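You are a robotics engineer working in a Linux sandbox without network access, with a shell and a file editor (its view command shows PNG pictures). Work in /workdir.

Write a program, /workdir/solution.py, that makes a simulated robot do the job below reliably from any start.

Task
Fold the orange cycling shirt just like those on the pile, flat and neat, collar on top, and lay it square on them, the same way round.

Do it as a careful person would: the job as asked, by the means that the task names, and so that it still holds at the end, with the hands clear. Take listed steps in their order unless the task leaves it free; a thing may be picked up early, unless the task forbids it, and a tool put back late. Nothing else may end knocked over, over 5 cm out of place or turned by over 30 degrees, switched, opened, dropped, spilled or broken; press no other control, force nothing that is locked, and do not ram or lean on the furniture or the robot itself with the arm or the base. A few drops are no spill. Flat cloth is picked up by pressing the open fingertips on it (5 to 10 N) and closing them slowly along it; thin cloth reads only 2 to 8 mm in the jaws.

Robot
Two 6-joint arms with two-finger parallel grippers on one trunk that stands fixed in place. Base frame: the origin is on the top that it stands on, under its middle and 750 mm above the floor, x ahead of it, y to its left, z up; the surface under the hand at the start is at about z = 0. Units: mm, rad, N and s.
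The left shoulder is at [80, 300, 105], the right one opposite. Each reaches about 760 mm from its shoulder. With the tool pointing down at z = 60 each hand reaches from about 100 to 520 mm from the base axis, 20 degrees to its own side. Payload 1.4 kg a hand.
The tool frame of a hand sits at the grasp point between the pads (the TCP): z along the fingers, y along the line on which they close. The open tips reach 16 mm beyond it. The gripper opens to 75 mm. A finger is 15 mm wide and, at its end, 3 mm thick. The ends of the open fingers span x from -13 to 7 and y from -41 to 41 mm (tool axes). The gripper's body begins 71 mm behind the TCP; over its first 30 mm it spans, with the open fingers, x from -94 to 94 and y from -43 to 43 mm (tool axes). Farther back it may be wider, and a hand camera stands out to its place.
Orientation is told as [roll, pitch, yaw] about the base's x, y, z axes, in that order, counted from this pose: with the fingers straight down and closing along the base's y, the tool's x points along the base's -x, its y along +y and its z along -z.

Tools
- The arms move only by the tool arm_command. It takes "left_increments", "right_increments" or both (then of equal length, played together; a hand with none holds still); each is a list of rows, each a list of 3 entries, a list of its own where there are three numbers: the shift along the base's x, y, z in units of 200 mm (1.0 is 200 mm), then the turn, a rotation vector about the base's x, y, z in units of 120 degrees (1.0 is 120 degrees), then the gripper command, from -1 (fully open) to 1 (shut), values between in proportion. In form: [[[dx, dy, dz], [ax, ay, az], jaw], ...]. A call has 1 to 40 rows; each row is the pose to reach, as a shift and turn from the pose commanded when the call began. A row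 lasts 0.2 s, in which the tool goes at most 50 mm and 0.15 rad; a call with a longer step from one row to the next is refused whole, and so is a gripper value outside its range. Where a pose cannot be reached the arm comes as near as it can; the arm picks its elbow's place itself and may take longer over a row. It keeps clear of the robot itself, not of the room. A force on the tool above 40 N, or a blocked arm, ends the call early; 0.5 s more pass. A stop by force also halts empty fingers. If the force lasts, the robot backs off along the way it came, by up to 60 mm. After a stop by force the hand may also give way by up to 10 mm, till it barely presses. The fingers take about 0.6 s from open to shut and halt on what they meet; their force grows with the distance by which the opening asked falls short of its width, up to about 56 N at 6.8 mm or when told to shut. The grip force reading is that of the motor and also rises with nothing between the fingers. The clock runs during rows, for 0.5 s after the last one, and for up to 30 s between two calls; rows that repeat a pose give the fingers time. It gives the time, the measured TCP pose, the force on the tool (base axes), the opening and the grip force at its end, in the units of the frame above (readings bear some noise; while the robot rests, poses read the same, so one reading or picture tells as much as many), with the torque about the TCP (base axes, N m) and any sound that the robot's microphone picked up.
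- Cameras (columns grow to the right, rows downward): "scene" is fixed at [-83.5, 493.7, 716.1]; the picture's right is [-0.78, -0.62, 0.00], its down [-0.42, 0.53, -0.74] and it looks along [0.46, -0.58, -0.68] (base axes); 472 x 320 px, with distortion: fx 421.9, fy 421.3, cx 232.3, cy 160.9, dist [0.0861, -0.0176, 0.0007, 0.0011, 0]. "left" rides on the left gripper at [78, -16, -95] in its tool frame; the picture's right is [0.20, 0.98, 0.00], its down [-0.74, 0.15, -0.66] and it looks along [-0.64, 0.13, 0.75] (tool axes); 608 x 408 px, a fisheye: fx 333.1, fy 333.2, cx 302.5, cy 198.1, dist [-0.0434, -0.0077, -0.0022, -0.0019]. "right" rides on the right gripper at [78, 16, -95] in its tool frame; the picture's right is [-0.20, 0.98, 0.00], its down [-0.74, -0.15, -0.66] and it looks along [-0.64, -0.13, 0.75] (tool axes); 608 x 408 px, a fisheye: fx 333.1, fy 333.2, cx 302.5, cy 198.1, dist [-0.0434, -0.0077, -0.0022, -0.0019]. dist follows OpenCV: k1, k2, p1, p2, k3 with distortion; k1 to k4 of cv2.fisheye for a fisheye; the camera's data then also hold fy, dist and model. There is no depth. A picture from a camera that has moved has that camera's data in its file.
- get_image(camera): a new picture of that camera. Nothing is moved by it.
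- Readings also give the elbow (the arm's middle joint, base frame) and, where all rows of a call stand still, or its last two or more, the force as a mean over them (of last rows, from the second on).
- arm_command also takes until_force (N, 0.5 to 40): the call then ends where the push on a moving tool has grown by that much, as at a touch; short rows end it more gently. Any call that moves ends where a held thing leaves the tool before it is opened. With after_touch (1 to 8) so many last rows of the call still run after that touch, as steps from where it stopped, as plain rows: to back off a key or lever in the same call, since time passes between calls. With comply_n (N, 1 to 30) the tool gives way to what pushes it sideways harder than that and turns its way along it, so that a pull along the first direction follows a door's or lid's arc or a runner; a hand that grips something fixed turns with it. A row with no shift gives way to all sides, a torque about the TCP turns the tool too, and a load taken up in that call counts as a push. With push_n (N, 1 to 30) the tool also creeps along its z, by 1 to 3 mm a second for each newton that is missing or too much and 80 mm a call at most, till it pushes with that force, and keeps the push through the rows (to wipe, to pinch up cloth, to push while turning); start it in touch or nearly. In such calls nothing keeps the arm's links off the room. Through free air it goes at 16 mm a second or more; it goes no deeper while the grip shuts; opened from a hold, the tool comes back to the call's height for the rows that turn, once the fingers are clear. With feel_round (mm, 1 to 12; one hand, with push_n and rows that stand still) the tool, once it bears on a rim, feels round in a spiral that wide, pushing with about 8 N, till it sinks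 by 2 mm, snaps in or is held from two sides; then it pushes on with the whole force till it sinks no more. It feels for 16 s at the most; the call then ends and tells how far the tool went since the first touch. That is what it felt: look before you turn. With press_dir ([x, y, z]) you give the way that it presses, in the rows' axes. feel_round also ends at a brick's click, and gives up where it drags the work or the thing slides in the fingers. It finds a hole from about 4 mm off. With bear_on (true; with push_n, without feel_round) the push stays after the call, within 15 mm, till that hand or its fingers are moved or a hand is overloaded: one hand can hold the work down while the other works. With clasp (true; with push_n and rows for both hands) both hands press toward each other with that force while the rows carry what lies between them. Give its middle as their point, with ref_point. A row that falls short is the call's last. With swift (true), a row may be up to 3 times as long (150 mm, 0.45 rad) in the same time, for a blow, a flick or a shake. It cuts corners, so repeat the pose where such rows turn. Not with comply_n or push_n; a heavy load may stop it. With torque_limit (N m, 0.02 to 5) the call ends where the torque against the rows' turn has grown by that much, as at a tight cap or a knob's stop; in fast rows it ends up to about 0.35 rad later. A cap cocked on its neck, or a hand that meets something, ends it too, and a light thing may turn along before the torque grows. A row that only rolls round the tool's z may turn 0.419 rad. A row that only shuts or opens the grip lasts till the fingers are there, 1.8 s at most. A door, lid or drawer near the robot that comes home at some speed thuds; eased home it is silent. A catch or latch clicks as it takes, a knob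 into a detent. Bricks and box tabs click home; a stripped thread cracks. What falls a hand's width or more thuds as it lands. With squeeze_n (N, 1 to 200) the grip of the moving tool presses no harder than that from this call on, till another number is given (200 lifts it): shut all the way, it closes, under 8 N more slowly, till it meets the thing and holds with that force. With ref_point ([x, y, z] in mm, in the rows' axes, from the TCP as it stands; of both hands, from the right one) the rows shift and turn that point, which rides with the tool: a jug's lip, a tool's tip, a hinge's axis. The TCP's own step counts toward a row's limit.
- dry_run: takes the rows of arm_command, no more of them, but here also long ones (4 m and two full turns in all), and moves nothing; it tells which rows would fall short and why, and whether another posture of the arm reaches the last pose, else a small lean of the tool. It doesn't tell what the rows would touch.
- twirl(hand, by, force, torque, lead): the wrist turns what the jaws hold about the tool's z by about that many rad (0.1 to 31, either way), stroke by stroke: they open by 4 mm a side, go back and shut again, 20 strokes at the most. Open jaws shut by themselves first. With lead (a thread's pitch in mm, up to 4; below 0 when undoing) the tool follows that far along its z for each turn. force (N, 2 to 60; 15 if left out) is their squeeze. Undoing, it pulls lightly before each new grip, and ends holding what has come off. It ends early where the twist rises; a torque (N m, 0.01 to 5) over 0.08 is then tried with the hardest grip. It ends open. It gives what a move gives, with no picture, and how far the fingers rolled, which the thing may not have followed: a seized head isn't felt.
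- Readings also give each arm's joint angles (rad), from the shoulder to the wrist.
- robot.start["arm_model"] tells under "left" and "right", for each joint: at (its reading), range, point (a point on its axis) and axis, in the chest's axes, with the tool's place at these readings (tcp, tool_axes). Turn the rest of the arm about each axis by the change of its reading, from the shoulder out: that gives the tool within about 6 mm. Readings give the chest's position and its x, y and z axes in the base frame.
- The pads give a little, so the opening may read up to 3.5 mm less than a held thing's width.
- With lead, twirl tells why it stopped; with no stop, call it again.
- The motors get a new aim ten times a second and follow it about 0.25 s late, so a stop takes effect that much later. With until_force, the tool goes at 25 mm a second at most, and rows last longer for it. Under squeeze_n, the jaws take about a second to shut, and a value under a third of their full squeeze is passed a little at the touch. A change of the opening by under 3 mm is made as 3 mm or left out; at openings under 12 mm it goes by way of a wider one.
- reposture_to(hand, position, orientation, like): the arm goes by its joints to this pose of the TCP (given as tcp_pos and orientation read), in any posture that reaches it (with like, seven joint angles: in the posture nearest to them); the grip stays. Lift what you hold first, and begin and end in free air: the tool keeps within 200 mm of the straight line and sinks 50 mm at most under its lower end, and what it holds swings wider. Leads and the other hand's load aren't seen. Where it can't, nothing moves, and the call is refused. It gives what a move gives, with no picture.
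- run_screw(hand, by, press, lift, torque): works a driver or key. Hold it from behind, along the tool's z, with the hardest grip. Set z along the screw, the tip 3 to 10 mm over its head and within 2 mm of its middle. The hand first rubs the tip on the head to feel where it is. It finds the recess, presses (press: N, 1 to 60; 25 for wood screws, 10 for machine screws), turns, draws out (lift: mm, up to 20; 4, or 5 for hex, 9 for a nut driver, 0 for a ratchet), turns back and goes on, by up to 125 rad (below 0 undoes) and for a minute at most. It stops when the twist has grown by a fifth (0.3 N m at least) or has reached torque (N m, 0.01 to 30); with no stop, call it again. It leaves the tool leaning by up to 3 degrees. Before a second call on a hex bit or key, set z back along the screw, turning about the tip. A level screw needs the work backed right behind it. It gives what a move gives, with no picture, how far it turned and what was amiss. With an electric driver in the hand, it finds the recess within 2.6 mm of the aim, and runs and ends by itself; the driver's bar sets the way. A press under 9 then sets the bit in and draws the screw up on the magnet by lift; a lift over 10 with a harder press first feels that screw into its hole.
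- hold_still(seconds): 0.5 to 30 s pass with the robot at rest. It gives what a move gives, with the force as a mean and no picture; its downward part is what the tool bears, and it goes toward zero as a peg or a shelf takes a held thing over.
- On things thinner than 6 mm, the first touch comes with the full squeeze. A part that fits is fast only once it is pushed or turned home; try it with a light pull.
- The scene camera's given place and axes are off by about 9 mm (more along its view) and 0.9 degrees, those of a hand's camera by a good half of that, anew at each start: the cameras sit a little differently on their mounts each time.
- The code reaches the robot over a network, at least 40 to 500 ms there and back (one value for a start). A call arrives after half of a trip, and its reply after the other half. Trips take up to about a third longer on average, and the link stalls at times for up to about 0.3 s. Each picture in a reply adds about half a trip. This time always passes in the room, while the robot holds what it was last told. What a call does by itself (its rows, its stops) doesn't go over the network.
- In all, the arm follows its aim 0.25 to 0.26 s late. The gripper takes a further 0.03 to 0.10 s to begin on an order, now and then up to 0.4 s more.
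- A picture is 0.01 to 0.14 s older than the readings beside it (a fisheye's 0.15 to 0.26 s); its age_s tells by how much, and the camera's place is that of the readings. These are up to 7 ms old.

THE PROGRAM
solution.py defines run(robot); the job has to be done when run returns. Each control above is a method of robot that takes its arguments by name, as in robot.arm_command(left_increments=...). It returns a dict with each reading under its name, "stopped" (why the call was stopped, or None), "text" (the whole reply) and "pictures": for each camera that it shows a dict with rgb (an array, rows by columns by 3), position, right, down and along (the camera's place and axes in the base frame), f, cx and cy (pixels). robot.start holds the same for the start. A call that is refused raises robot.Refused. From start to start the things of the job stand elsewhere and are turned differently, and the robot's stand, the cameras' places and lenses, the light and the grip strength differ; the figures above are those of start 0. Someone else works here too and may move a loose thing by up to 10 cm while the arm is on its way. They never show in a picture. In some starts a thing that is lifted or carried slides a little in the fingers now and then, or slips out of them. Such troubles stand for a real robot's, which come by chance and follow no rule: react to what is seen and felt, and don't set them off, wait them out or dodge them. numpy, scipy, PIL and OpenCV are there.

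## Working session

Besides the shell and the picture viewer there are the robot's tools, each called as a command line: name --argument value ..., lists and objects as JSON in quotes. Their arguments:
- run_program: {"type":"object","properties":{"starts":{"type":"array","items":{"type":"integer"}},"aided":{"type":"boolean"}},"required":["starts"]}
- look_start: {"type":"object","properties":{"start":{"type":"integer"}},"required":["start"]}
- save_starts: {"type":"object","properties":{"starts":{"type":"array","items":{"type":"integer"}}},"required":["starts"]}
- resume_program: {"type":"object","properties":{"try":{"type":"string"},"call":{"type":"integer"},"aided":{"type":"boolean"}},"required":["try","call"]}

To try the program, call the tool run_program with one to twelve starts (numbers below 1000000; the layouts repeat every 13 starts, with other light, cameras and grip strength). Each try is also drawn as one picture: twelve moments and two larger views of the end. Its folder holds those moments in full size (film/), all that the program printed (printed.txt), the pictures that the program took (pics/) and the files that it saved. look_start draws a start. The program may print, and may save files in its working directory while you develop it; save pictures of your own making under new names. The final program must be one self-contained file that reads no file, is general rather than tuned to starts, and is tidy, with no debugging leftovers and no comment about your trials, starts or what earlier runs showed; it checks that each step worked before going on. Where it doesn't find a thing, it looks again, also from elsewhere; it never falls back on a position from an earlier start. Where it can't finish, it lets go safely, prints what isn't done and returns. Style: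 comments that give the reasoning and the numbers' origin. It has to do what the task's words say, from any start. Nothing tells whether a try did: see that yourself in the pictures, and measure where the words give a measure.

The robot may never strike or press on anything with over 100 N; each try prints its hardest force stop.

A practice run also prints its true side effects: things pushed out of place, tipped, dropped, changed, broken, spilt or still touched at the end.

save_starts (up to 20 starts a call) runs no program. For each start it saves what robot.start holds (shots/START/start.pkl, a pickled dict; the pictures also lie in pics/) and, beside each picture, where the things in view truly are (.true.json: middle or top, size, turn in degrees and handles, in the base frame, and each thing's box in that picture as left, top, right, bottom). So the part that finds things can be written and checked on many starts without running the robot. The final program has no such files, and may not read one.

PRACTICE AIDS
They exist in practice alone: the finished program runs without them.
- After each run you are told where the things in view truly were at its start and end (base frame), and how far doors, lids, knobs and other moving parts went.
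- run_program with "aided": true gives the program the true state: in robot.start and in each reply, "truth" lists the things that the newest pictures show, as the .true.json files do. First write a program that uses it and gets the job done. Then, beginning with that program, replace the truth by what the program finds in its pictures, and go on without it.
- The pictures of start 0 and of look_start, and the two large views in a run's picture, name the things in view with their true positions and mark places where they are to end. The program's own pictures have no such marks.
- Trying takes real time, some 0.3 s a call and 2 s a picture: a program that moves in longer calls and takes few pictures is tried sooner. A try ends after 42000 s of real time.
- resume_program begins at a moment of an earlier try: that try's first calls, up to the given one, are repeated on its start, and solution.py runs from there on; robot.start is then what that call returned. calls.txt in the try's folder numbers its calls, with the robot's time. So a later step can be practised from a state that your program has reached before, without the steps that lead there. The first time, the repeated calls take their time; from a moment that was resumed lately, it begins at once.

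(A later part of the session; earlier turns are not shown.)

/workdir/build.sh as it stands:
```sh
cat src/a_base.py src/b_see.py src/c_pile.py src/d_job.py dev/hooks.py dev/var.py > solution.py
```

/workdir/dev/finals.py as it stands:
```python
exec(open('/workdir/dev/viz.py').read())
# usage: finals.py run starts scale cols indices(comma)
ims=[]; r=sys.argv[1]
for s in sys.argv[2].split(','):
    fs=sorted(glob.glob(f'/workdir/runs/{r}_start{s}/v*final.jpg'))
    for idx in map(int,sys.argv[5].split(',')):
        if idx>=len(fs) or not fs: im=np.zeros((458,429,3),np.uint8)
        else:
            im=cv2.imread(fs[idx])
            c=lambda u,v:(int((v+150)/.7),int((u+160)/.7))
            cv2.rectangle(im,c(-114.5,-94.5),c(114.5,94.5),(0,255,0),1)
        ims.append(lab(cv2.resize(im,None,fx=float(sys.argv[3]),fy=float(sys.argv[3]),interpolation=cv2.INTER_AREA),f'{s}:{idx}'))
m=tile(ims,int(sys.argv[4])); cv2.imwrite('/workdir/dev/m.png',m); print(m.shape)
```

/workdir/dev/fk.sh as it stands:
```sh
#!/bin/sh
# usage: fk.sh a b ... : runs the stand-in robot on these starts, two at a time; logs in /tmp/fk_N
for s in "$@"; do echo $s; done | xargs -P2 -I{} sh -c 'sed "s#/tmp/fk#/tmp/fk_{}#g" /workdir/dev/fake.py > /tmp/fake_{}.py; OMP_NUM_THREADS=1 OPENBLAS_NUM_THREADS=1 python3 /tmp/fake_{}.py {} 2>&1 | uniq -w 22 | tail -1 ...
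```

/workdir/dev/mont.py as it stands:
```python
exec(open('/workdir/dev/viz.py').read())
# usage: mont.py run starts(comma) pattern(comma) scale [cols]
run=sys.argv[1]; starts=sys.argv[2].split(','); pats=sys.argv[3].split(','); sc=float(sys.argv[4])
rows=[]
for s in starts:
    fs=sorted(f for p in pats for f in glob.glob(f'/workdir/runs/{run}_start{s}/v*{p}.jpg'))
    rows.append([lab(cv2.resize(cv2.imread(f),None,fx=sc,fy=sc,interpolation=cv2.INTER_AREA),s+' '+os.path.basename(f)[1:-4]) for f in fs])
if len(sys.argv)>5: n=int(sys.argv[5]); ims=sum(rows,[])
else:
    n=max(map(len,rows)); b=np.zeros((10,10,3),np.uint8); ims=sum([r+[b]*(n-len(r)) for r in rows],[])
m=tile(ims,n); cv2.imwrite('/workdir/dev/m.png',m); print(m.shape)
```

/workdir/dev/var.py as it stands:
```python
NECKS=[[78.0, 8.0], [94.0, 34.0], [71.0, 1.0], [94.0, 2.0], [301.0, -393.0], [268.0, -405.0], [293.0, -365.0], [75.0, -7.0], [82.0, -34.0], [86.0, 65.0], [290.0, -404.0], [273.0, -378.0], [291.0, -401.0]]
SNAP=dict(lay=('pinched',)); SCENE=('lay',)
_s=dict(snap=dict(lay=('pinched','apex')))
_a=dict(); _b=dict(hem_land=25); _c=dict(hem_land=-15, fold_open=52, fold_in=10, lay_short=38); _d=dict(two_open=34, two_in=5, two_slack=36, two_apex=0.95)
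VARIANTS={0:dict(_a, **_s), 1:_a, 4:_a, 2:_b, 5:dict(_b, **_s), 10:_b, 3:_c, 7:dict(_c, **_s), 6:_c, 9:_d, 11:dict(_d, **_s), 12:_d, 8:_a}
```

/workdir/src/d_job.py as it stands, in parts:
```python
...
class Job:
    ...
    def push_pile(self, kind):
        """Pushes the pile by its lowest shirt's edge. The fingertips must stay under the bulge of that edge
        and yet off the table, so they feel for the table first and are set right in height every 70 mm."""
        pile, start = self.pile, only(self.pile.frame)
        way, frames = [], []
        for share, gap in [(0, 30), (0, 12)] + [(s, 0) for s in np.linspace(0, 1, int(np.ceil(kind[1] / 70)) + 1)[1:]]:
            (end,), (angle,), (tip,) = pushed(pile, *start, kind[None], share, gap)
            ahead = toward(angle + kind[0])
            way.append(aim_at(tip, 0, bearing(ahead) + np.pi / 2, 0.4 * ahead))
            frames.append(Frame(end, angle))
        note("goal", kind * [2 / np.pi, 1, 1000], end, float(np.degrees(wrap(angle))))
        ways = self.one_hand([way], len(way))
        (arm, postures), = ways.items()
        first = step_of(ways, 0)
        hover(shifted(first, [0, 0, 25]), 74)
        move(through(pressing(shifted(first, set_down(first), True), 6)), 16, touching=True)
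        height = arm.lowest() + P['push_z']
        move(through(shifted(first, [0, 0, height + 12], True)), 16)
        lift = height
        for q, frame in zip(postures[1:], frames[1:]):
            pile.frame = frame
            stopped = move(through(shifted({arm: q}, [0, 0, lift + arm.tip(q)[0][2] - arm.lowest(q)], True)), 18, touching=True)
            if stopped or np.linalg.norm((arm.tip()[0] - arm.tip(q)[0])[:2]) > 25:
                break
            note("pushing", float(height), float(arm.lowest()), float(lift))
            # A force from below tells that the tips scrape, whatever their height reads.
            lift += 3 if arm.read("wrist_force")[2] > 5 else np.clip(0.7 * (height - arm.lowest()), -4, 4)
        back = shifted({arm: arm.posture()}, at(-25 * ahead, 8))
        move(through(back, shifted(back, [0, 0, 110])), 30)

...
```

```bash
cd /workdir; sh dev/fk.sh 1 3 6 7 8 9 10 11 12 | cut -c1-420; grep -l Traceback /tmp/fk_*/log.txt; awk '/== fold_across/{f=1} /== lay/{f=0} f' /tmp/fk_0/log.txt | cut -c1-170 | head -120
```

```text
start 3 sim 274 cpu 34.5 l9.5 r0.0 STEPS 12.24 12.24 STRIP [90.87  2.81] 2.41 [-0.   -0.29] 0.0 435.77 [0, -11] lr16.5 STRIP [89.54  2.25] 2.39 [ 0.   -0.76] 0.0 320.57 [0, 0] lr8.4 LAYSTRAIN [459.83] GOAL [ 400. -160.] 180.0 38.54 r0.0 LAYSTRAIN [460.08] STEPS 460.08 46.6 GOAL [ 0. 30.  0.] [320.98 444.69] -26.71 l0.0 LAYSTRAIN [449.89] STEPS 449.89 25.4 GOAL [  3. 360.   2.] [283.87  94.57] 14.64 l11.5 LAYSTRAIN [0
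start 1 sim 256 cpu 35.7 l11.3 r0.0 STEPS 12.71 12.71 STRIP [90.86 34.83] -0.63 [0.   0.58] -0.0 436.05 [0, -8] lr17.6 STRIP [89.76 35.18] -0.57 [0.07 1.25] -0.01 323.47 [0, 0] lr8.4 LAYSTRAIN [528.12] GOAL [ 400. -160.] 180.0 39.95 r0.0 LAYSTRAIN [528.79] STEPS 528.79 45.1 GOAL [  3. 120.  -1.] [303.07 380.63] 4.33 l5.1 LAYSTRAIN [317.31] STEPS 317.31 18.8 GOAL [  3. 270.   0.] [324.15 111.65] 4.42 l5.1 LAYSTRAIN [0
start 6 sim 225 cpu 32.7 r0.0 r19.7 STEPS 379.6 128.82 GOAL [ 120.  350. -100.  -30.] [ 151.94 -263.94] 6.36 r0.0 STEPS 196.08 82.22 GOAL [310.  78.   0.  25.] [ 160.63 -295.36] 31.33 r0.0 STEPS 42.47 42.47 STRIP [ 158.76 -295.66] 31.45 [0.   0.09] -0.0 435.02 [0, -59] lr22.7 STRIP [ 156.47 -296.38] 31.43 [-0.   -0.07] 0.0 321.08 [0, 0] lr9.2 LAYSTRAIN [31.59] GOAL [ 390. -130.] 200.0 33.08 r0.0 LAYSTRAIN [31.48] lr1
start 7 sim 277 cpu 36.6 l8.8 r15.0 STEPS 0.0 0.0 STRIP [70.16 -6.82] -0.47 [0.   0.45] -0.0 435.69 [0, 0] lr16.2 STRIP [67.82 -6.69] -0.51 [-0.   -0.15] 0.0 321.15 [0, 0] lr9.5 LAYSTRAIN [489.54] GOAL [ 400. -160.] 180.0 39.68 r0.0 LAYSTRAIN [488.67] STEPS 488.67 48.4 GOAL [ 0. 45.  0.] [321.88 459.49] -24.04 l0.0 LAYSTRAIN [475.3] STEPS 475.3 26.6 GOAL [  3. 390.   2.] [310.62  79.1 ] 20.71 l12.6 LAYSTRAIN [0.] lr1
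start 8 sim 233 cpu 33.8 l6.7 r4.4 STEPS 4.14 4.14 STRIP [ 81.17 -32.3 ] 5.94 [-0.01 -2.35] 0.01 433.97 [0, -7] lr14.8 STRIP [ 80.45 -31.41] 5.88 [-0.02 -0.57] 0.0 323.76 [0, 0] lr8.2 LAYSTRAIN [372.77] GOAL [ 400. -160.] 180.0 37.53 r0.0 LAYSTRAIN [373.27] STEPS 373.27 21.2 GOAL [  3. 330.   0.] [313.62  72.47] -3.78 l5.1 LAYSTRAIN [0.] lr23.3 STEPS 329.27 23.68 GOAL [  1. 330.   0.] [333.75 403.02] -3.51 l13.3
start 9 sim 235 cpu 36.0 l8.9 l0.0 STEPS 3.23 3.23 STRIP [83.15 68.26] -3.7 [0.   0.29] -0.0 435.95 [0, 0] lr17.2 STRIP [82.18 70.09] -4.0 [-0.    0.24] -0.0 324.0 [0, 0] lr8.8 LAYSTRAIN [363.08] GOAL [ 400. -160.] 180.0 42.77 r0.0 LAYSTRAIN [363.49] STEPS 363.49 21.2 GOAL [  3. 330.   0.] [302.32  69.7 ] -4.94 l5.1 LAYSTRAIN [0.] lr28.4 STEPS 328.71 22.61 GOAL [  1. 330.   0.] [330.48 399.83] -4.91 l12.3
start 10 sim 221 cpu 37.8 r0.0 r4.6 STEPS 322.32 113.46 GOAL [310.  78.  20.  30.] [ 332.11 -407.64] 68.87 r0.0 STEPS 162.1 62.0 GOAL [120. 350.   0. -45.] [ 126.72 -226.8 ] 25.78 r0.0 STEPS 16.85 16.85 STRIP [ 124.54 -226.43] 25.89 [-0.   -0.03] 0.0 435.81 [0, -41] lr12.0 STRIP [ 122.43 -227.12] 25.66 [-0.01  0.18] -0.0 325.75 [0, 0] lr9.6 LAYSTRAIN [60.79] GOAL [410. -70.] 220.0 28.09 r0.0 LAYSTRAIN [61.03] lr14.5
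start 11 sim 221 cpu 32.3 r0.0 r0.0 STEPS 253.26 116.4 GOAL [310.  78.  20.  30.] [ 313.58 -381.89] 68.92 r0.0 STEPS 155.85 65.8 GOAL [120. 350. -20. -40.] [ 119.79 -238.16] 28.79 r0.0 STEPS 23.29 23.29 STRIP [ 117.7  -237.77] 28.82 [-0.   -0.21] 0.0 436.16 [0, -36] lr9.3 STRIP [ 114.9  -237.29] 28.5 [0.01 0.34] -0.0 324.98 [0, 0] lr9.8 LAYSTRAIN [9.65] GOAL [ 380. -110.] 210.0 24.52 r0.0 LAYSTRAIN [9.94] lr14.1
start 12 sim 220 cpu 32.5 r0.0 r0.0 STEPS 209.12 111.25 GOAL [310.  78.  20.  15.] [ 316.64 -392.83] 65.74 r0.0 STEPS 165.91 65.71 GOAL [120. 350. -20. -40.] [ 131.48 -239.26] 25.58 r0.0 STEPS 21.87 21.87 STRIP [ 129.34 -239.5 ] 25.7 [0.   0.15] -0.0 435.99 [0, -42] lr13.7 STRIP [ 127.12 -239.53] 25.64 [-0.03 -0.45] 0.0 324.33 [0, 0] lr9.6 LAYSTRAIN [44.69] GOAL [ 390. -130.] 200.0 31.7 r0.0 LAYSTRAIN [43.54] lr14.5
== fold_across
CORNERS -0.1 81.88
STRIP [77.91  8.  ] -7.36 [0.   0.71] -0.0 434.65 [17, 0]
  PLANDETAIL [503.  35.   2.] [ 481. -127.    2.] sep 164 gap 38 14 11 -10/  1 cam-1.0  10/ -0 cam-1.0 [0.4 0.9 1.  1.2 1.4 2. ] [ 0.4  0.8  1.2  1.1  1.4 -1. ]
  PLANDETAIL [481.  38.  29.] [ 460. -124.   29.] sep 164 gap 34 14 9 -10/ -1 cam-1.0   9/ -1 cam-1.0 [0.4 0.8 1.  1.3 1.4 2. ] [ 0.4  0.7  1.2  1.2  1.4 -1. ]
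  PLANDETAIL [440.  43.  50.] [ 419. -119.   49.] sep 164 gap 34 14 9  -8/ -5 cam-1.0  10/ -4 cam-1.0 [0.5 0.7 1.1 1.4 1.4 2. ] [ 0.5  0.6  1.3  1.2  1.4 -1. ]
  PLANDETAIL [395.  49.  53.] [ 374. -113.   53.] sep 164 gap 34 14 11  -7/-11 cam-1.0  12/ -4 cam-1.0 [0.5 0.7 1.2 1.4 1.4 1.9] [ 0.5  0.4  1.5  1.1  1.4 -0.9]
  PLANDETAIL [350.  55.  37.] [ 330. -107.   37.] sep 164 gap 34 14 11  -3/-17 cam-1.0  11/ -0 cam-1.0 [0.5 0.6 1.3 1.4 1.4 1.8] [ 0.6  0.2  1.8  0.9  1.4 -0.8]
  PLANDETAIL [324.  59.  16.] [ 303. -104.   16.] sep 164 gap 34 14 13  -1/-19 cam-1.0  10/  3 cam-1.0 [0.5 0.6 1.4 1.4 1.4 1.7] [ 0.7  0.2  2.   0.8  1.5 -0.7]
PLAN lr 18.7
 t=69.4 l n=4 tip [503.  35. 112.] err [0. 0. 0.] lean 15 hd -180 F [0. 0. 0.] gap 30.0 q [0.4 0.8 0.8 1.4 1.4 2. ] sw  
 t=71.4 r n=6 tip [ 481. -127.  112.] err [0. 0. 0.] lean 15 hd 173 F [0. 0. 0.] gap 30.0 q [ 0.4  0.6  0.9  1.4  1.4 -1. ] sw  
 t=72.6 l n=2 tip [503.  35.  57.] err [0. 0. 0.] lean 12 hd -180 F [0. 0. 0.] gap 30.0 q [0.4 0.9 0.8 1.4 1.4 2. ]   
 t=72.6 r n=2 tip [ 481. -127.   57.] err [0. 0. 0.] lean 12 hd 173 F [0. 0. 0.] gap 30.0 q [ 0.4  0.7  1.   1.3  1.4 -1. ]   
INPLACE left 112 [-1.93 -1.74] 0.55
INPLACE right 130 [-1.16  0.03] 0.63
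 t=74.4 l n=1 tip [501.  34.  34.] err [0. 0. 0.] lean 12 hd 180 F [0. 0. 0.] gap 30.0 q [0.4 0.9 0.9 1.3 1.4 2. ]   
 t=74.4 r n=1 tip [ 480. -127.   34.] err [0. 0. 0.] lean 11 hd 173 F [0. 0. 0.] gap 30.0 q [ 0.4  0.7  1.1  1.2  1.4 -1. ]   
 t=75.8 l n=3 tip [501.  34.  -0.] err [0. 0. 0.] lean 11 hd 179 F [0. 0. 0.] gap 30.0 q [0.4 0.9 1.  1.2 1.4 2. ]   
 t=75.8 r n=3 tip [ 480. -127.   -0.] err [0. 0. 0.] lean 11 hd 173 F [0. 0. 0.] gap 30.0 q [ 0.4  0.8  1.2  1.1  1.4 -1. ]   
 t=80.2 l n=18 tip [480.  56. -46.] err [0. 0. 0.] lean 7 hd 180 F [0. 0. 0.] gap 2.5 q [0.4 1.  1.  1.2 1.5 2. ]   
 t=80.2 r n=18 tip [ 463. -134.  -33.] err [0. 0. 0.] lean 10 hd 173 F [0. 0. 0.] gap 2.5 q [ 0.4  0.8  1.2  1.1  1.4 -1. ]   
 t=82.2 l n=6 tip [501.  34.  26.] err [0. 0. 0.] lean 11 hd 180 F [0. 0. 0.] gap 2.5 q [0.4 0.9 0.9 1.2 1.4 2. ]   
 t=82.2 r n=6 tip [ 480. -127.   26.] err [0. 0. 0.] lean 11 hd 173 F [0. 0. 0.] gap 2.5 q [ 0.4  0.7  1.1  1.2  1.4 -1. ]   
GAP fold_across 2.5 2.5
 t=85.6 l n=13 tip [322.  57.  16.] err [0. 0. 0.] lean 19 hd 157 F [0. 0. 0.] gap 2.5 q [0.6 0.6 1.5 1.4 1.4 1.7]   
 t=85.6 r n=13 tip [ 302. -104.   16.] err [0. 0. 0.] lean 11 hd 174 F [0. 0. 0.] gap 2.5 q [ 0.7  0.2  2.   0.8  1.5 -0.7]   
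 t=87.4 l n=5 tip [282.  62.  30.] err [0. 0. 0.] lean 23 hd 157 F [0. 0. 0.] gap 18.0 q [0.6 0.5 1.6 1.4 1.4 1.7]   
 t=87.4 r n=5 tip [262. -99.  30.] err [0. 0. 0.] lean 11 hd 174 F [0. 0. 0.] gap 18.0 q [ 0.8  0.1  2.1  0.8  1.5 -0.7]   
 t=89.0 l n=4 tip [284.  82. 120.] err [0. 0. 0.] lean 14 hd 157 F [0. 0. 0.] gap 18.0 q [0.5 0.2 1.6 1.5 1.4 1.7]   
 t=89.0 r n=4 tip [ 260. -119.  120.] err [0. 0. 0.] lean 16 hd 174 F [0. 0. 0.] gap 18.0 q [ 0.8 -0.1  1.9  1.1  1.5 -0.7]   
 t=91.0 r n=6 tip [ 351. -362.  219.] err [0. 0. 0.] lean 25 hd 78 F [0. 0. 0.] gap 18.0 q [-0.2 -0.1  1.5  1.3  1.6  0. ] sw  
 t=94.4 l n=13 tip [252.  41. 445.] err [0. 0. 0.] lean 54 hd -95 F [0. 0. 0.] gap 2.5 q [ 1.2 -0.2  1.   1.4  1.9 -1.9] sw  
WATCH left [76. 12.] -5.2 0.88 end 324.0
== fold_across
CORNERS 0.11 62.0
STRIP [75.72  8.37] -7.57 [ 0.   -0.12] 0.0 324.42 [0, 0]
  PLANDETAIL [395.  29.   2.] [379. -94.   2.] sep 124 gap 38 14 11 -20/ -6 cam-0.9  19/ -7 cam-0.9 [0.4 0.6 1.6 1.  1.2 1.9] [ 0.5  0.5  1.7  0.9  1.2 -0.9]
  PLANDETAIL [376.  31.  31.] [360. -92.  32.] sep 124 gap 34 14 11 -18/ -5 cam-0.9  18/ -3 cam-1.0 [0.5 0.5 1.6 1.  1.2 1.9] [ 0.6  0.3  1.7  0.9  1.3 -0.9]
  PLANDETAIL [342.  36.  55.] [326. -87.  55.] sep 124 gap 34 14 9 -18/ -5 cam-1.0  19/ -3 cam-0.9 [0.5 0.3 1.7 1.  1.2 2. ] [ 0.6  0.2  1.8  0.9  1.3 -0.8]
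  PLANDETAIL [304.  41.  60.] [288. -82.  61.] sep 124 gap 34 14 9 -18/ -6 cam-1.0  20/ -5 cam-0.9 [0.5 0.2 1.9 1.  1.2 2. ] [ 0.7  0.1  1.9  0.9  1.3 -0.7]
  PLANDETAIL [266.  46.  45.] [250. -77.  45.] sep 124 gap 34 14 9 -19/ -8 cam-0.9  20/ -7 cam-0.9 [0.6 0.1 2.  0.9 1.2 2. ] [ 0.7  0.   2.   0.9  1.3 -0.6]
  PLANDETAIL [244.  49.  24.] [227. -74.  24.] sep 124 gap 34 14 9 -20/ -8 cam-0.9  20/ -7 cam-0.9 [0.6 0.1 2.2 0.8 1.2 2. ] [ 0.8  0.   2.2  0.8  1.3 -0.6]
PLAN lr 8.5
 t=98.4 l n=14 tip [395.  29. 112.] err [0. 0. 0.] lean 23 hd 174 F [0. 0. 0.] gap 44.0 q [0.4 0.4 1.4 1.2 1.2 1.9] sw  
 t=100.4 r n=6 tip [379. -94. 112.] err [0. 0. 0.] lean 23 hd 173 F [0. 0. 0.] gap 44.0 q [ 0.5  0.3  1.5  1.2  1.2 -0.9] sw  
 t=101.6 l n=2 tip [395.  29.  57.] err [ 0.  0. -0.] lean 22 hd 174 F [0. 0. 0.] gap 44.0 q [0.4 0.5 1.5 1.1 1.2 1.9]   
 t=101.6 r n=2 tip [379. -94.  57.] err [0. 0. 0.] lean 21 hd 173 F [0. 0. 0.] gap 44.0 q [ 0.5  0.4  1.5  1.1  1.2 -0.9]   
INPLACE left 119 [-2.57 12.34] 1.25
INPLACE right 110 [-0.73 12.78] 1.41
 t=103.4 l n=1 tip [392.  41.  34.] err [ 0.  0. -0.] lean 21 hd 174 F [0. 0. 0.] gap 44.0 q [0.4 0.5 1.6 1.  1.2 1.9]   
 t=103.4 r n=1 tip [378. -82.  34.] err [0. 0. 0.] lean 21 hd 173 F [0. 0. 0.] gap 44.0 q [ 0.5  0.4  1.6  1.   1.2 -0.9]   
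 t=104.8 l n=3 tip [392.  41.   1.] err [ 0.  0. -0.] lean 21 hd 174 F [0. 0. 0.] gap 44.0 q [0.4 0.6 1.6 0.9 1.2 1.9]   
 t=104.8 r n=3 tip [378. -82.   1.] err [0. 0. 0.] lean 21 hd 173 F [0. 0. 0.] gap 44.0 q [ 0.5  0.5  1.7  0.9  1.2 -0.9]   
 t=109.0 l n=17 tip [380.  66. -36.] err [ 0.  0. -0.] lean 16 hd 175 F [0. 0. 0.] gap 2.5 q [0.4 0.6 1.7 1.  1.3 1.9]   
 t=109.0 r n=17 tip [365. -96. -24.] err [0. 0. 0.] lean 18 hd 173 F [0. 0. 0.] gap 2.5 q [ 0.5  0.5  1.7  0.9  1.3 -0.9]   
 t=110.8 l n=5 tip [392.  41.  26.] err [ 0.  0. -0.] lean 21 hd 174 F [0. 0. 0.] gap 2.5 q [0.4 0.5 1.6 1.  1.2 1.9]   
 t=110.8 r n=5 tip [378. -82.  26.] err [0. 0. 0.] lean 21 hd 173 F [0. 0. 0.] gap 2.5 q [ 0.5  0.4  1.6  1.   1.2 -0.9]   
GAP fold_across 2.5 2.5
 t=114.0 l n=12 tip [241.  61.  24.] err [ 0.  0. -0.] lean 22 hd 167 F [0. 0. 0.] gap 2.5 q [0.6 0.1 2.2 0.8 1.2 1.9]   
 t=114.0 r n=12 tip [226. -62.  24.] err [0. 0. 0.] lean 22 hd 173 F [0. 0. 0.] gap 2.5 q [ 0.8  0.   2.1  0.7  1.3 -0.5]   
 t=115.8 l n=5 tip [210.  65.  38.] err [ 0.  0. -0.] lean 23 hd 167 F [0. 0. 0.] gap 34.0 q [ 0.6 -0.   2.3  0.9  1.2  2. ]   
 t=115.8 r n=5 tip [195. -57.  38.] err [0. 0. 0.] lean 24 hd 173 F [0. 0. 0.] gap 34.0 q [ 0.9 -0.   2.2  0.8  1.2 -0.5]   
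 t=117.4 l n=4 tip [211.  80. 120.] err [0. 0. 0.] lean 24 hd 167 F [0. 0. 0.] gap 34.0 q [ 0.5 -0.2  2.1  1.2  1.2  1.9]   
 t=117.4 r n=4 tip [193. -73. 120.] err [0. 0. 0.] lean 27 hd 173 F [0. 0. 0.] gap 34.0 q [ 0.9 -0.2  2.   1.   1.2 -0.5]   
 t=119.4 r n=6 tip [ 351. -362.  219.] err [ 0. -0.  0.] lean 25 hd 78 F [0. 0. 0.] gap 34.0 q [-0.2 -0.1  1.5  1.3  1.6  0. ] sw  
 t=121.0 l n=4 tip [261.  -7. 415.] err [0. 0. 0.] lean 49 hd 161 F [0. 0. 0.] gap 2.5 q [ 0.7 -0.   0.9  1.4  1.3  1.9] sw  
WATCH left [76. 11.] -5.6 1.0 end 210.0
 t=123.4 l n=6 tip [356. 516. 415.] err [0. 0. 0.] lean 49 hd -106 F [0. 0. 0.] gap 2.5 q [-0.9 -0.   0.9  1.4  1.3  1.9] sw  
PILE [342. 448.] 333.0 227.0 175.0 42.0
LAYSTRAIN [469.75]
GOAL [ 400. -160.] 180.0 39.46
== slide
PLAN r 0.0
  PLANDETAIL [208.  -0.   6.] reach 334 lean 0 hd 175 [ 1.15  0.44  1.69  1.    1.57 -0.33]
  PLANDETAIL [273. -47.   6.] reach 330 lean 0 hd 174 [ 0.93  0.42  1.73  0.99  1.57 -0.54]
  PLANDETAIL [ 331. -110.    6.] reach 331 lean 0 hd 145 [ 0.65  0.43  1.71  1.    1.57 -0.32]
  PLANDETAIL [ 383. -168.    6.] reach 349 lean 0 hd 116 [ 0.39  0.51  1.6   1.04  1.57 -0.06]
  PLANDETAIL [ 398. -195.    6.] reach 354 lean 0 hd 87 [0.26 0.52 1.58 1.04 1.57 0.31]
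  PLANDETAIL [ 382. -190.    6.] reach 340 lean 0 hd 58 [0.24 0.43 1.72 1.   1.57 0.8 ]
  PLANDETAIL [ 369. -177.    6.] reach 333 lean 0 hd 29 [0.26 0.33 1.85 0.96 1.57 1.32]
  PLANDETAIL [ 365. -160.    6.] reach 336 lean 0 hd -0 [0.31 0.26 1.95 0.93 1.57 1.88]
 t=126.0 l n=7 tip [321. 443. 219.] err [0. 0. 0.] lean 25 hd 119 F [0. 0. 0.] gap 2.5 q [-0.5 -0.1  1.5  1.3  1.6 -0. ] sw  
 t=128.0 r n=6 tip [208.  -0. 116.] err [ 0. -0.  0.] lean 0 hd 175 F [0. 0. 0.] gap 74.0 q [ 1.2  0.4  1.3  1.4  1.6 -0.3] sw  
 t=129.2 r n=2 tip [208.  -0.  61.] err [ 0. -0.  0.] lean 0 hd 175 F [0. 0. 0.] gap 74.0 q [ 1.2  0.4  1.5  1.2  1.6 -0.3]   
 t=130.8 r n=4 tip [208.  -0.   2.] err [ 0. -0.  0.] lean 0 hd 175 F [0. 0. 0.] gap 74.0 q [ 1.2  0.4  1.7  1.   1.6 -0.3]   
 t=138.4 r n=34 tip [ 352. -170.  -14.] err [ 0. -0.  0.] lean 4 hd -0 F [0. 0. 0.] gap 74.0 q [0.3 0.3 2.  0.9 1.6 1.9]   
 t=139.6 r n=2 tip [ 365. -160.  -16.] err [ 0. -0.  0.] lean 4 hd -0 F [0. 0. 0.] gap 74.0 q [0.3 0.4 1.9 0.9 1.6 1.9]   
 t=141.6 r n=6 tip [ 365. -160.   94.] err [ 0. -0.  0.] lean 4 hd -0 F [0. 0. 0.] gap 74.0 q [0.3 0.3 1.6 1.4 1.6 1.9]   
 t=143.4 r n=5 tip [ 351. -362.  219.] err [ 0. -0.  0.] lean 25 hd 78 F [0. 0. 0.] gap 74.0 q [-0.2 -0.1  1.5  1.3  1.6  0. ] sw  
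 t=145.6 l n=7 tip [356. 516. 415.] err [0. 0. 0.] lean 49 hd -106 F [0. 0. 0.] gap 2.5 q [-0.9 -0.   0.9  1.4  1.3  1.9] sw  
PILE [342. 449.] 333.0 227.0 175.0 42.0
LAYSTRAIN [470.69]
STEPS 470.69 25.4
== push_pile
GOAL [  3. 360.   2.] [302.58  98.83] 14.23
PLAN l 14.7
  PLANDETAIL [389. 568.  -0.] reach 424 lean 8 hd 154 [-0.74  0.99  0.82  1.45  1.51  0.38]
  PLANDETAIL [381. 552.  -0.] reach 408 lean 11 hd 154 [-0.74  0.96  0.9   1.45  1.5   0.38]
  PLANDETAIL [340. 490.   0.] reach 338 lean 22 hd 160 [-0.74  0.8   1.27  1.41  1.4   0.45]
  PLANDETAIL [311. 434.   0.] reach 285 lean 17 hd 167 [-0.69  0.48  1.76  1.14  1.39  0.63]
  PLANDETAIL [289. 376.   0.] reach 242 lean 17 hd 174 [-0.61  0.26  2.07  1.01  1.35  0.82]
  PLANDETAIL [274. 315.   0.] reach 215 lean 17 hd -180 [-0.47  0.06  2.31  0.91  1.3   1.09]
  PLANDETAIL [267. 253.   0.] reach 212 lean 17 hd -173 [-0.23 -0.13  2.48  0.82  1.27  1.47]
  PLANDETAIL [267. 190.   0.] reach 234 lean 22 hd -166 [ 0.04 -0.23  2.6   0.66  1.21  1.88]
 t=148.0 l n=6 tip [389. 568. 135.] err [ 0.  0. -0.] lean 10 hd 155 F [0. 0. 0.] gap 74.0 q [-0.7  0.6  0.9  1.5  1.6  0.4] sw  
 t=149.2 l n=2 tip [389. 568.  80.] err [ 0.  0. -0.] lean 2 hd 154 F [0. 0. 0.] gap 74.0 q [-0.7  0.8  0.9  1.5  1.6  0.4]   
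 t=151.2 l n=6 tip [389. 568.  -3.] err [ 0.  0. -0.] lean 8 hd 154 F [0. 0. 0.] gap 74.0 q [-0.7  1.   0.8  1.4  1.5  0.4]   
 t=152.4 l n=2 tip [390. 572. -21.] err [ 0.  0. -0.] lean 8 hd 154 F [0. 0. 0.] gap 74.0 q [-0.7  1.   0.8  1.4  1.5  0.4]   
 t=153.6 l n=2 tip [389. 568.  -5.] err [ 0.  0. -0.] lean 8 hd 154 F [0. 0. 0.] gap 74.0 q [-0.7  1.   0.8  1.4  1.5  0.4]   
 t=154.8 l n=2 tip [381. 552. -15.] err [ 0.  0. -0.] lean 11 hd 154 F [0. 0. 0.] gap 74.0 q [-0.7  1.   0.9  1.4  1.5  0.4]   
PUSHING -17.1 -17.17 -17.1
 t=156.6 l n=5 tip [340. 490. -13.] err [ 0.  0. -0.] lean 22 hd 160 F [0. 0. 0.] gap 74.0 q [-0.7  0.8  1.3  1.4  1.4  0.5]   
PUSHING -17.1 -17.05 -17.05
 t=158.4 l n=5 tip [311. 434. -14.] err [ 0.  0. -0.] lean 17 hd 167 F [0. 0. 0.] gap 74.0 q [-0.7  0.5  1.8  1.1  1.4  0.6]   
PUSHING -17.1 -16.98 -17.09
 t=160.0 l n=4 tip [289. 376. -14.] err [ 0.  0. -0.] lean 17 hd 174 F [0. 0. 0.] gap 74.0 q [-0.6  0.3  2.1  1.   1.3  0.8]   
PUSHING -17.1 -17.05 -17.17
 t=161.6 l n=4 tip [274. 315. -14.] err [ 0.  0. -0.] lean 17 hd -180 F [0. 0. 0.] gap 74.0 q [-0.5  0.1  2.3  0.8  1.3  1.1]   
PUSHING -17.1 -17.09 -17.21
```

```bash
cd /workdir; sed -i "s/height = arm.lowest() + P\['push_z'\]/height = np.clip(arm.lowest(), -10, 12) + P['push_z']/" src/d_job.py; sed -i "s/_s=dict(snap=dict(lay=('pinched','apex')))/_s=dict(snap=dict(lay=('pinched','apex'), fold_across=('pinched',)))/; s/^SNAP=dict(lay=('pinched',))/SNAP=dict()/" dev/var.py; sh build.sh; sh dev/fk.sh 8 | cut -c1-200; grep -c Traceback /tmp/fk_8/log.txt
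```

```text
start 8 sim 232 cpu 32.8 l6.7 r4.4 STEPS 4.14 4.14 STRIP [ 81.17 -32.3 ] 5.94 [-0.01 -2.35] 0.01 433.97 [0, -7] lr14.8 STRIP [ 80.45 -31.41] 5.88 [-0.02 -0.57] 0.0 323.76 [0, 0] lr8.2 LAYSTRAIN [372.7
0
```

run_program --starts '[26,28,29,30,31,32,33,34,35,36,37,38]' --aided true

```text
start 26: the program ran to its end; ended at 301 s after 166 calls; force stops 0; side effects: none; picture: runs/020_start26/film.png
truly, at the start (base frame, mm): orange cycling shirt middle [280.0, -11.0, 2.0], its own corners (two of the hem, then the upper outer ends) [[526.0, 133.0, 2.0], [495.0, -199.0, 2.0], [143.0, -252.0, 3.0], [189.0, 251.0, 3.0]], the middle of its top edge [78.0, 8.0, 2.0], 100% lying open; folded blue shirt middle [341.0, 448.0, 31.0], turned 63.0 degrees; folded yellow shirt middle [337.0, 455.0, 10.0], turned 60.0 degrees
truly, at the end (base frame, mm): orange cycling shirt middle [340.0, 437.0, 52.0], its own corners (two of the hem, then the upper outer ends) [[310.0, 404.0, 43.0], [386.0, 480.0, 43.0], [283.0, 484.0, 43.0], [249.0, 460.0, 43.0]], the middle of its top edge [235.0, 498.0, 5.0], 34% lying open; folded blue shirt middle [351.0, 447.0, 31.0], turned 61.0 degrees; folded yellow shirt middle [333.0, 429.0, 10.0], turned 58.0 degrees
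truly, parts that move: olive e-bike rear brake lever turns from 0 (shut) to 24 (open) degrees: -0 at the start, -0 to -0 on the way, -0 at the end

start 28: the program ran to its end; ended at 267 s after 146 calls; force stops 0; side effects: none; picture: runs/020_start28/film.png
truly, at the start (base frame, mm): orange cycling shirt middle [274.0, -3.0, 2.0], its own corners (two of the hem, then the upper outer ends) [[509.0, 159.0, 2.0], [502.0, -174.0, 2.0], [154.0, -253.0, 3.0], [164.0, 252.0, 3.0]], the middle of its top edge [71.0, 1.0, 2.0], 100% lying open; folded blue shirt middle [323.0, 481.0, 31.0], turned 121.0 degrees; folded yellow shirt middle [310.0, 486.0, 10.0], turned 118.0 degrees
truly, at the end (base frame, mm): orange cycling shirt middle [311.0, 510.0, 46.0], its own corners (two of the hem, then the upper outer ends) [[363.0, 463.0, 47.0], [250.0, 552.0, 3.0], [254.0, 491.0, 42.0], [236.0, 470.0, 43.0]], the middle of its top edge [194.0, 420.0, 28.0], 37% lying open; folded blue shirt middle [305.0, 478.0, 31.0], turned 129.0 degrees; folded yellow shirt middle [306.0, 471.0, 10.0], turned 120.0 degrees
truly, parts that move: olive e-bike rear brake lever turns from 0 (shut) to 24 (open) degrees: -0 at the start, -0 to -0 on the way, -0 at the end

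start 29: the program ran to its end; ended at 339 s after 160 calls; force stops 0; side effects: none; picture: runs/020_start29/film.png
truly, at the start (base frame, mm): orange cycling shirt middle [297.0, 11.0, 2.0], its own corners (two of the hem, then the upper outer ends) [[521.0, 187.0, 2.0], [535.0, -146.0, 2.0], [193.0, -246.0, 3.0], [172.0, 258.0, 3.0]], the middle of its top edge [94.0, 2.0, 2.0], 100% lying open; folded blue shirt middle [295.0, 458.0, 31.0], turned 63.0 degrees; folded yellow shirt middle [292.0, 465.0, 10.0], turned 60.0 degrees
truly, at the end (base frame, mm): orange cycling shirt middle [322.0, 439.0, 54.0], its own corners (two of the hem, then the upper outer ends) [[252.0, 410.0, 51.0], [358.0, 546.0, 40.0], [250.0, 449.0, 42.0], [268.0, 513.0, 61.0]], the middle of its top edge [192.0, 486.0, 29.0], 33% lying open

start 30: the program ran to its end; ended at 287 s after 143 calls; force stops 0; side effects: none; picture: runs/020_start30/film.png
truly, at the start (base frame, mm): orange cycling shirt middle [429.0, -236.0, 2.0], its own corners (two of the hem, then the upper outer ends) [[448.0, 49.0, 2.0], [705.0, -163.0, 2.0], [552.0, -485.0, 3.0], [162.0, -165.0, 3.0]], the middle of its top edge [301.0, -393.0, 2.0], 100% lying open; folded blue shirt middle [285.0, 125.0, 31.0], turned 130.0 degrees; folded yellow shirt middle [269.0, 127.0, 10.0], turned 128.0 degrees
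truly, at the end (base frame, mm): orange cycling shirt middle [280.0, 116.0, 54.0], its own corners (two of the hem, then the upper outer ends) [[269.0, 46.0, 48.0], [232.0, 182.0, 48.0], [199.0, 41.0, 34.0], [191.0, 74.0, 51.0]], the middle of its top edge [197.0, 22.0, 17.0], 31% lying open; olive e-bike rear brake lever middle [9.0, -475.0, 332.0], turned to -0.0 degrees (shut 0.0, open 24.0); folded blue shirt middle [285.0, 125.0, 31.0], turned 130.0 degrees; folded yellow shirt middle [269.0, 127.0, 10.0], turned 128.0 degrees
truly, parts that move: olive e-bike rear brake lever turns from 0 (shut) to 24 (open) degrees: -0 at the start, -0 to -0 on the way, -0 at the end

start 31: the program ran to its end; ended at 263 s after 132 calls; force stops 0; side effects: none; picture: runs/020_start31/film.png
truly, at the start (base frame, mm): orange cycling shirt middle [410.0, -261.0, 2.0], its own corners (two of the hem, then the upper outer ends) [[453.0, 22.0, 2.0], [691.0, -211.0, 2.0], [510.0, -519.0, 3.0], [149.0, -166.0, 3.0]], the middle of its top edge [268.0, -405.0, 2.0], 100% lying open; folded blue shirt middle [271.0, 107.0, 31.0], turned 139.0 degrees; folded yellow shirt middle [258.0, 101.0, 10.0], turned 136.0 degrees
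truly, at the end (base frame, mm): orange cycling shirt middle [292.0, 109.0, 47.0], its own corners (two of the hem, then the upper outer ends) [[341.0, 71.0, 47.0], [281.0, 216.0, 43.0], [174.0, 48.0, 43.0], [223.0, 53.0, 50.0]], the middle of its top edge [256.0, -36.0, 7.0], 36% lying open; olive e-bike rear brake lever middle [9.0, -475.0, 332.0], turned to -0.0 degrees (shut 0.0, open 24.0); folded blue shirt middle [271.0, 107.0, 31.0], turned 139.0 degrees; folded yellow shirt middle [258.0, 101.0, 10.0], turned 136.0 degrees
truly, parts that move: olive e-bike rear brake lever turns from 0 (shut) to 24 (open) degrees: -0 at the start, -0 to -0 on the way, -0 at the end

start 32: the program ran to its end; ended at 163 s after 92 calls; force stops 0; side effects: none; picture: runs/020_start32/film.png
truly, at the start (base frame, mm): orange cycling shirt middle [468.0, -263.0, 2.0], its own corners (two of the hem, then the upper outer ends) [[584.0, -2.0, 2.0], [752.0, -290.0, 2.0], [497.0, -537.0, 2.0], [241.0, -103.0, 3.0]], the middle of its top edge [293.0, -365.0, 2.0], 100% lying open; folded blue shirt middle [270.0, 106.0, 31.0], turned 137.0 degrees; folded yellow shirt middle [257.0, 103.0, 10.0], turned 135.0 degrees
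truly, at the end (base frame, mm): orange cycling shirt middle [433.0, -240.0, 11.0], its own corners (two of the hem, then the upper outer ends) [[645.0, -142.0, 7.0], [614.0, -339.0, 2.0], [306.0, -293.0, 22.0], [350.0, -294.0, 8.0]], the middle of its top edge [275.0, -335.0, 2.0], 42% lying open; folded blue shirt middle [270.0, 106.0, 31.0], turned 137.0 degrees; folded yellow shirt middle [257.0, 103.0, 10.0], turned 135.0 degrees
truly, parts that move: olive e-bike rear brake lever turns from 0 (shut) to 24 (open) degrees: -0 at the start, -0 to -0 on the way, -0 at the end
Not done: a sleeve could not be folded in

start 33: the program ran to its end; ended at 298 s after 168 calls; force stops 0; side effects: none; picture: runs/020_start33/film.png
truly, at the start (base frame, mm): orange cycling shirt middle [278.0, -9.0, 2.0], its own corners (two of the hem, then the upper outer ends) [[511.0, 155.0, 2.0], [508.0, -178.0, 2.0], [160.0, -260.0, 3.0], [167.0, 244.0, 3.0]], the middle of its top edge [75.0, -7.0, 2.0], 100% lying open; folded blue shirt middle [282.0, 479.0, 31.0], turned 66.0 degrees; folded yellow shirt middle [277.0, 485.0, 10.0], turned 64.0 degrees
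truly, at the end (base frame, mm): orange cycling shirt middle [290.0, 474.0, 46.0], its own corners (two of the hem, then the upper outer ends) [[326.0, 404.0, 44.0], [360.0, 494.0, 52.0], [222.0, 533.0, 43.0], [205.0, 557.0, 50.0]], the middle of its top edge [172.0, 525.0, 2.0], 34% lying open
truly, parts that move: olive e-bike rear brake lever turns from 0 (shut) to 24 (open) degrees: -0 at the start, -0 to -0 on the way, -0 at the end

start 34: the program ran to its end; ended at 260 s after 149 calls; force stops 0; side effects: none; picture: runs/020_start34/film.png
truly, at the start (base frame, mm): orange cycling shirt middle [284.0, -15.0, 2.0], its own corners (two of the hem, then the upper outer ends) [[499.0, 173.0, 2.0], [530.0, -159.0, 2.0], [193.0, -277.0, 3.0], [146.0, 226.0, 3.0]], the middle of its top edge [82.0, -34.0, 2.0], 100% lying open; folded blue shirt middle [338.0, 400.0, 31.0], turned 86.0 degrees; folded yellow shirt middle [328.0, 412.0, 10.0], turned 83.0 degrees
truly, at the end (base frame, mm): orange cycling shirt middle [345.0, 418.0, 54.0], its own corners (two of the hem, then the upper outer ends) [[318.0, 393.0, 47.0], [396.0, 447.0, 61.0], [270.0, 414.0, 42.0], [252.0, 467.0, 47.0]], the middle of its top edge [211.0, 424.0, 18.0], 30% lying open; folded blue shirt middle [334.0, 409.0, 31.0], turned 90.0 degrees; folded yellow shirt middle [319.0, 402.0, 10.0], turned 90.0 degrees
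truly, parts that move: olive e-bike rear brake lever turns from 0 (shut) to 24 (open) degrees: -0 at the start, -0 to -0 on the way, -0 at the end

start 35: the program ran to its end; ended at 332 s after 172 calls; force stops 0; side effects: none; picture: runs/020_start35/film.png
truly, at the start (base frame, mm): orange cycling shirt middle [288.0, 51.0, 2.0], its own corners (two of the hem, then the upper outer ends) [[530.0, 202.0, 2.0], [508.0, -130.0, 2.0], [156.0, -193.0, 3.0], [190.0, 311.0, 3.0]], the middle of its top edge [86.0, 65.0, 2.0], 100% lying open; folded blue shirt middle [333.0, 397.0, 31.0], turned 85.0 degrees; folded yellow shirt middle [323.0, 410.0, 10.0], turned 83.0 degrees
truly, at the end (base frame, mm): orange cycling shirt middle [356.0, 399.0, 57.0], its own corners (two of the hem, then the upper outer ends) [[345.0, 365.0, 71.0], [327.0, 484.0, 46.0], [302.0, 385.0, 43.0], [282.0, 439.0, 48.0]], the middle of its top edge [215.0, 410.0, 40.0], 30% lying open; folded blue shirt middle [336.0, 401.0, 31.0], turned 83.0 degrees; folded yellow shirt middle [322.0, 397.0, 10.0], turned 83.0 degrees
truly, parts that move: olive e-bike rear brake lever turns from 0 (shut) to 24 (open) degrees: -0 at the start, -0 to -0 on the way, -0 at the end

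start 36: the program ran to its end; ended at 331 s after 173 calls; force stops 0; side effects: none; picture: runs/020_start36/film.png
truly, at the start (base frame, mm): orange cycling shirt middle [448.0, -278.0, 2.0], its own corners (two of the hem, then the upper outer ends) [[526.0, -3.0, 2.0], [733.0, -264.0, 2.0], [516.0, -546.0, 3.0], [202.0, -151.0, 3.0]], the middle of its top edge [290.0, -404.0, 2.0], 100% lying open; folded blue shirt middle [266.0, 142.0, 31.0], turned 139.0 degrees; folded yellow shirt middle [253.0, 136.0, 10.0], turned 136.0 degrees
truly, at the end (base frame, mm): orange cycling shirt middle [392.0, -102.0, 13.0], its own corners (two of the hem, then the upper outer ends) [[368.0, -159.0, 10.0], [343.0, -107.0, 12.0], [480.0, -106.0, 18.0], [392.0, -3.0, 9.0]], the middle of its top edge [505.0, -2.0, 2.0], 29% lying open; folded blue shirt middle [266.0, 142.0, 31.0], turned 139.0 degrees; folded yellow shirt middle [253.0, 136.0, 10.0], turned 136.0 degrees
truly, parts that move: olive e-bike rear brake lever turns from 0 (shut) to 24 (open) degrees: -0 at the start, -0 to -0 on the way, -0 at the end
Not done: the folded shirt could not be lifted

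start 37: the program ran to its end; ended at 245 s after 149 calls; force stops 0; side effects: none; picture: runs/020_start37/film.png
truly, at the start (base frame, mm): orange cycling shirt middle [431.0, -251.0, 2.0], its own corners (two of the hem, then the upper outer ends) [[508.0, 24.0, 2.0], [716.0, -235.0, 2.0], [500.0, -519.0, 3.0], [184.0, -126.0, 3.0]], the middle of its top edge [273.0, -378.0, 2.0], 100% lying open; folded blue shirt middle [240.0, 99.0, 31.0], turned 129.0 degrees; folded yellow shirt middle [224.0, 103.0, 10.0], turned 126.0 degrees
truly, at the end (base frame, mm): orange cycling shirt middle [237.0, 114.0, 54.0], its own corners (two of the hem, then the upper outer ends) [[228.0, 26.0, 43.0], [150.0, 142.0, 44.0], [220.0, 53.0, 43.0], [138.0, 92.0, 43.0]], the middle of its top edge [117.0, 61.0, 35.0], 31% lying open; folded blue shirt middle [240.0, 99.0, 31.0], turned 129.0 degrees; folded yellow shirt middle [224.0, 103.0, 10.0], turned 126.0 degrees
truly, parts that move: olive e-bike rear brake lever turns from 0 (shut) to 24 (open) degrees: -0 at the start, -0 to -0 on the way, -0 at the end

start 38: the program ran to its end; ended at 311 s after 160 calls; force stops 1, the hardest at 69 N; side effects: none; picture: runs/020_start38/film.png
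truly, at the start (base frame, mm): orange cycling shirt middle [420.0, -245.0, 2.0], its own corners (two of the hem, then the upper outer ends) [[440.0, 39.0, 2.0], [696.0, -173.0, 2.0], [542.0, -494.0, 3.0], [153.0, -173.0, 3.0]], the middle of its top edge [291.0, -401.0, 2.0], 100% lying open; folded blue shirt middle [284.0, 119.0, 31.0], turned 134.0 degrees; folded yellow shirt middle [270.0, 119.0, 10.0], turned 132.0 degrees
truly, at the end (base frame, mm): orange cycling shirt middle [283.0, -183.0, 9.0], its own corners (two of the hem, then the upper outer ends) [[296.0, -115.0, 10.0], [335.0, -182.0, 26.0], [175.0, -220.0, 14.0], [256.0, -300.0, 8.0]], the middle of its top edge [151.0, -302.0, 2.0], 41% lying open; olive e-bike rear brake lever middle [9.0, -475.0, 332.0], turned to -0.0 degrees (shut 0.0, open 24.0); folded blue shirt middle [284.0, 119.0, 31.0], turned 134.0 degrees; folded yellow shirt middle [270.0, 119.0, 10.0], turned 132.0 degrees
truly, parts that move: olive e-bike rear brake lever turns from 0 (shut) to 24 (open) degrees: -0 at the start, -0 to -0 on the way, -0 at the end
stop fold_across 15 (left hand): the force on the tool passed its limit 
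stop fold_across 15 (left hand): the force on the tool passed its limit 
Not done: the shirt could not be folded up
```

```bash
cd /workdir; python3 dev/finals.py 020 26,28,29,30,31,33,34,35,37 0.75 5 0; cp dev/m.png /tmp/m1.png; python3 dev/mont.py 020 26,28,29,30,31,33 top,pack 0.45; cp dev/m.png /tmp/m2.png;  python3 dev/mont.py 020 34,35,36,37,38,32 top,pack 0.42; cp dev/m.png /tmp/m3.png
```

```text
(692, 1620, 3)
(1416, 1560, 3)
(1320, 2002, 3)
```

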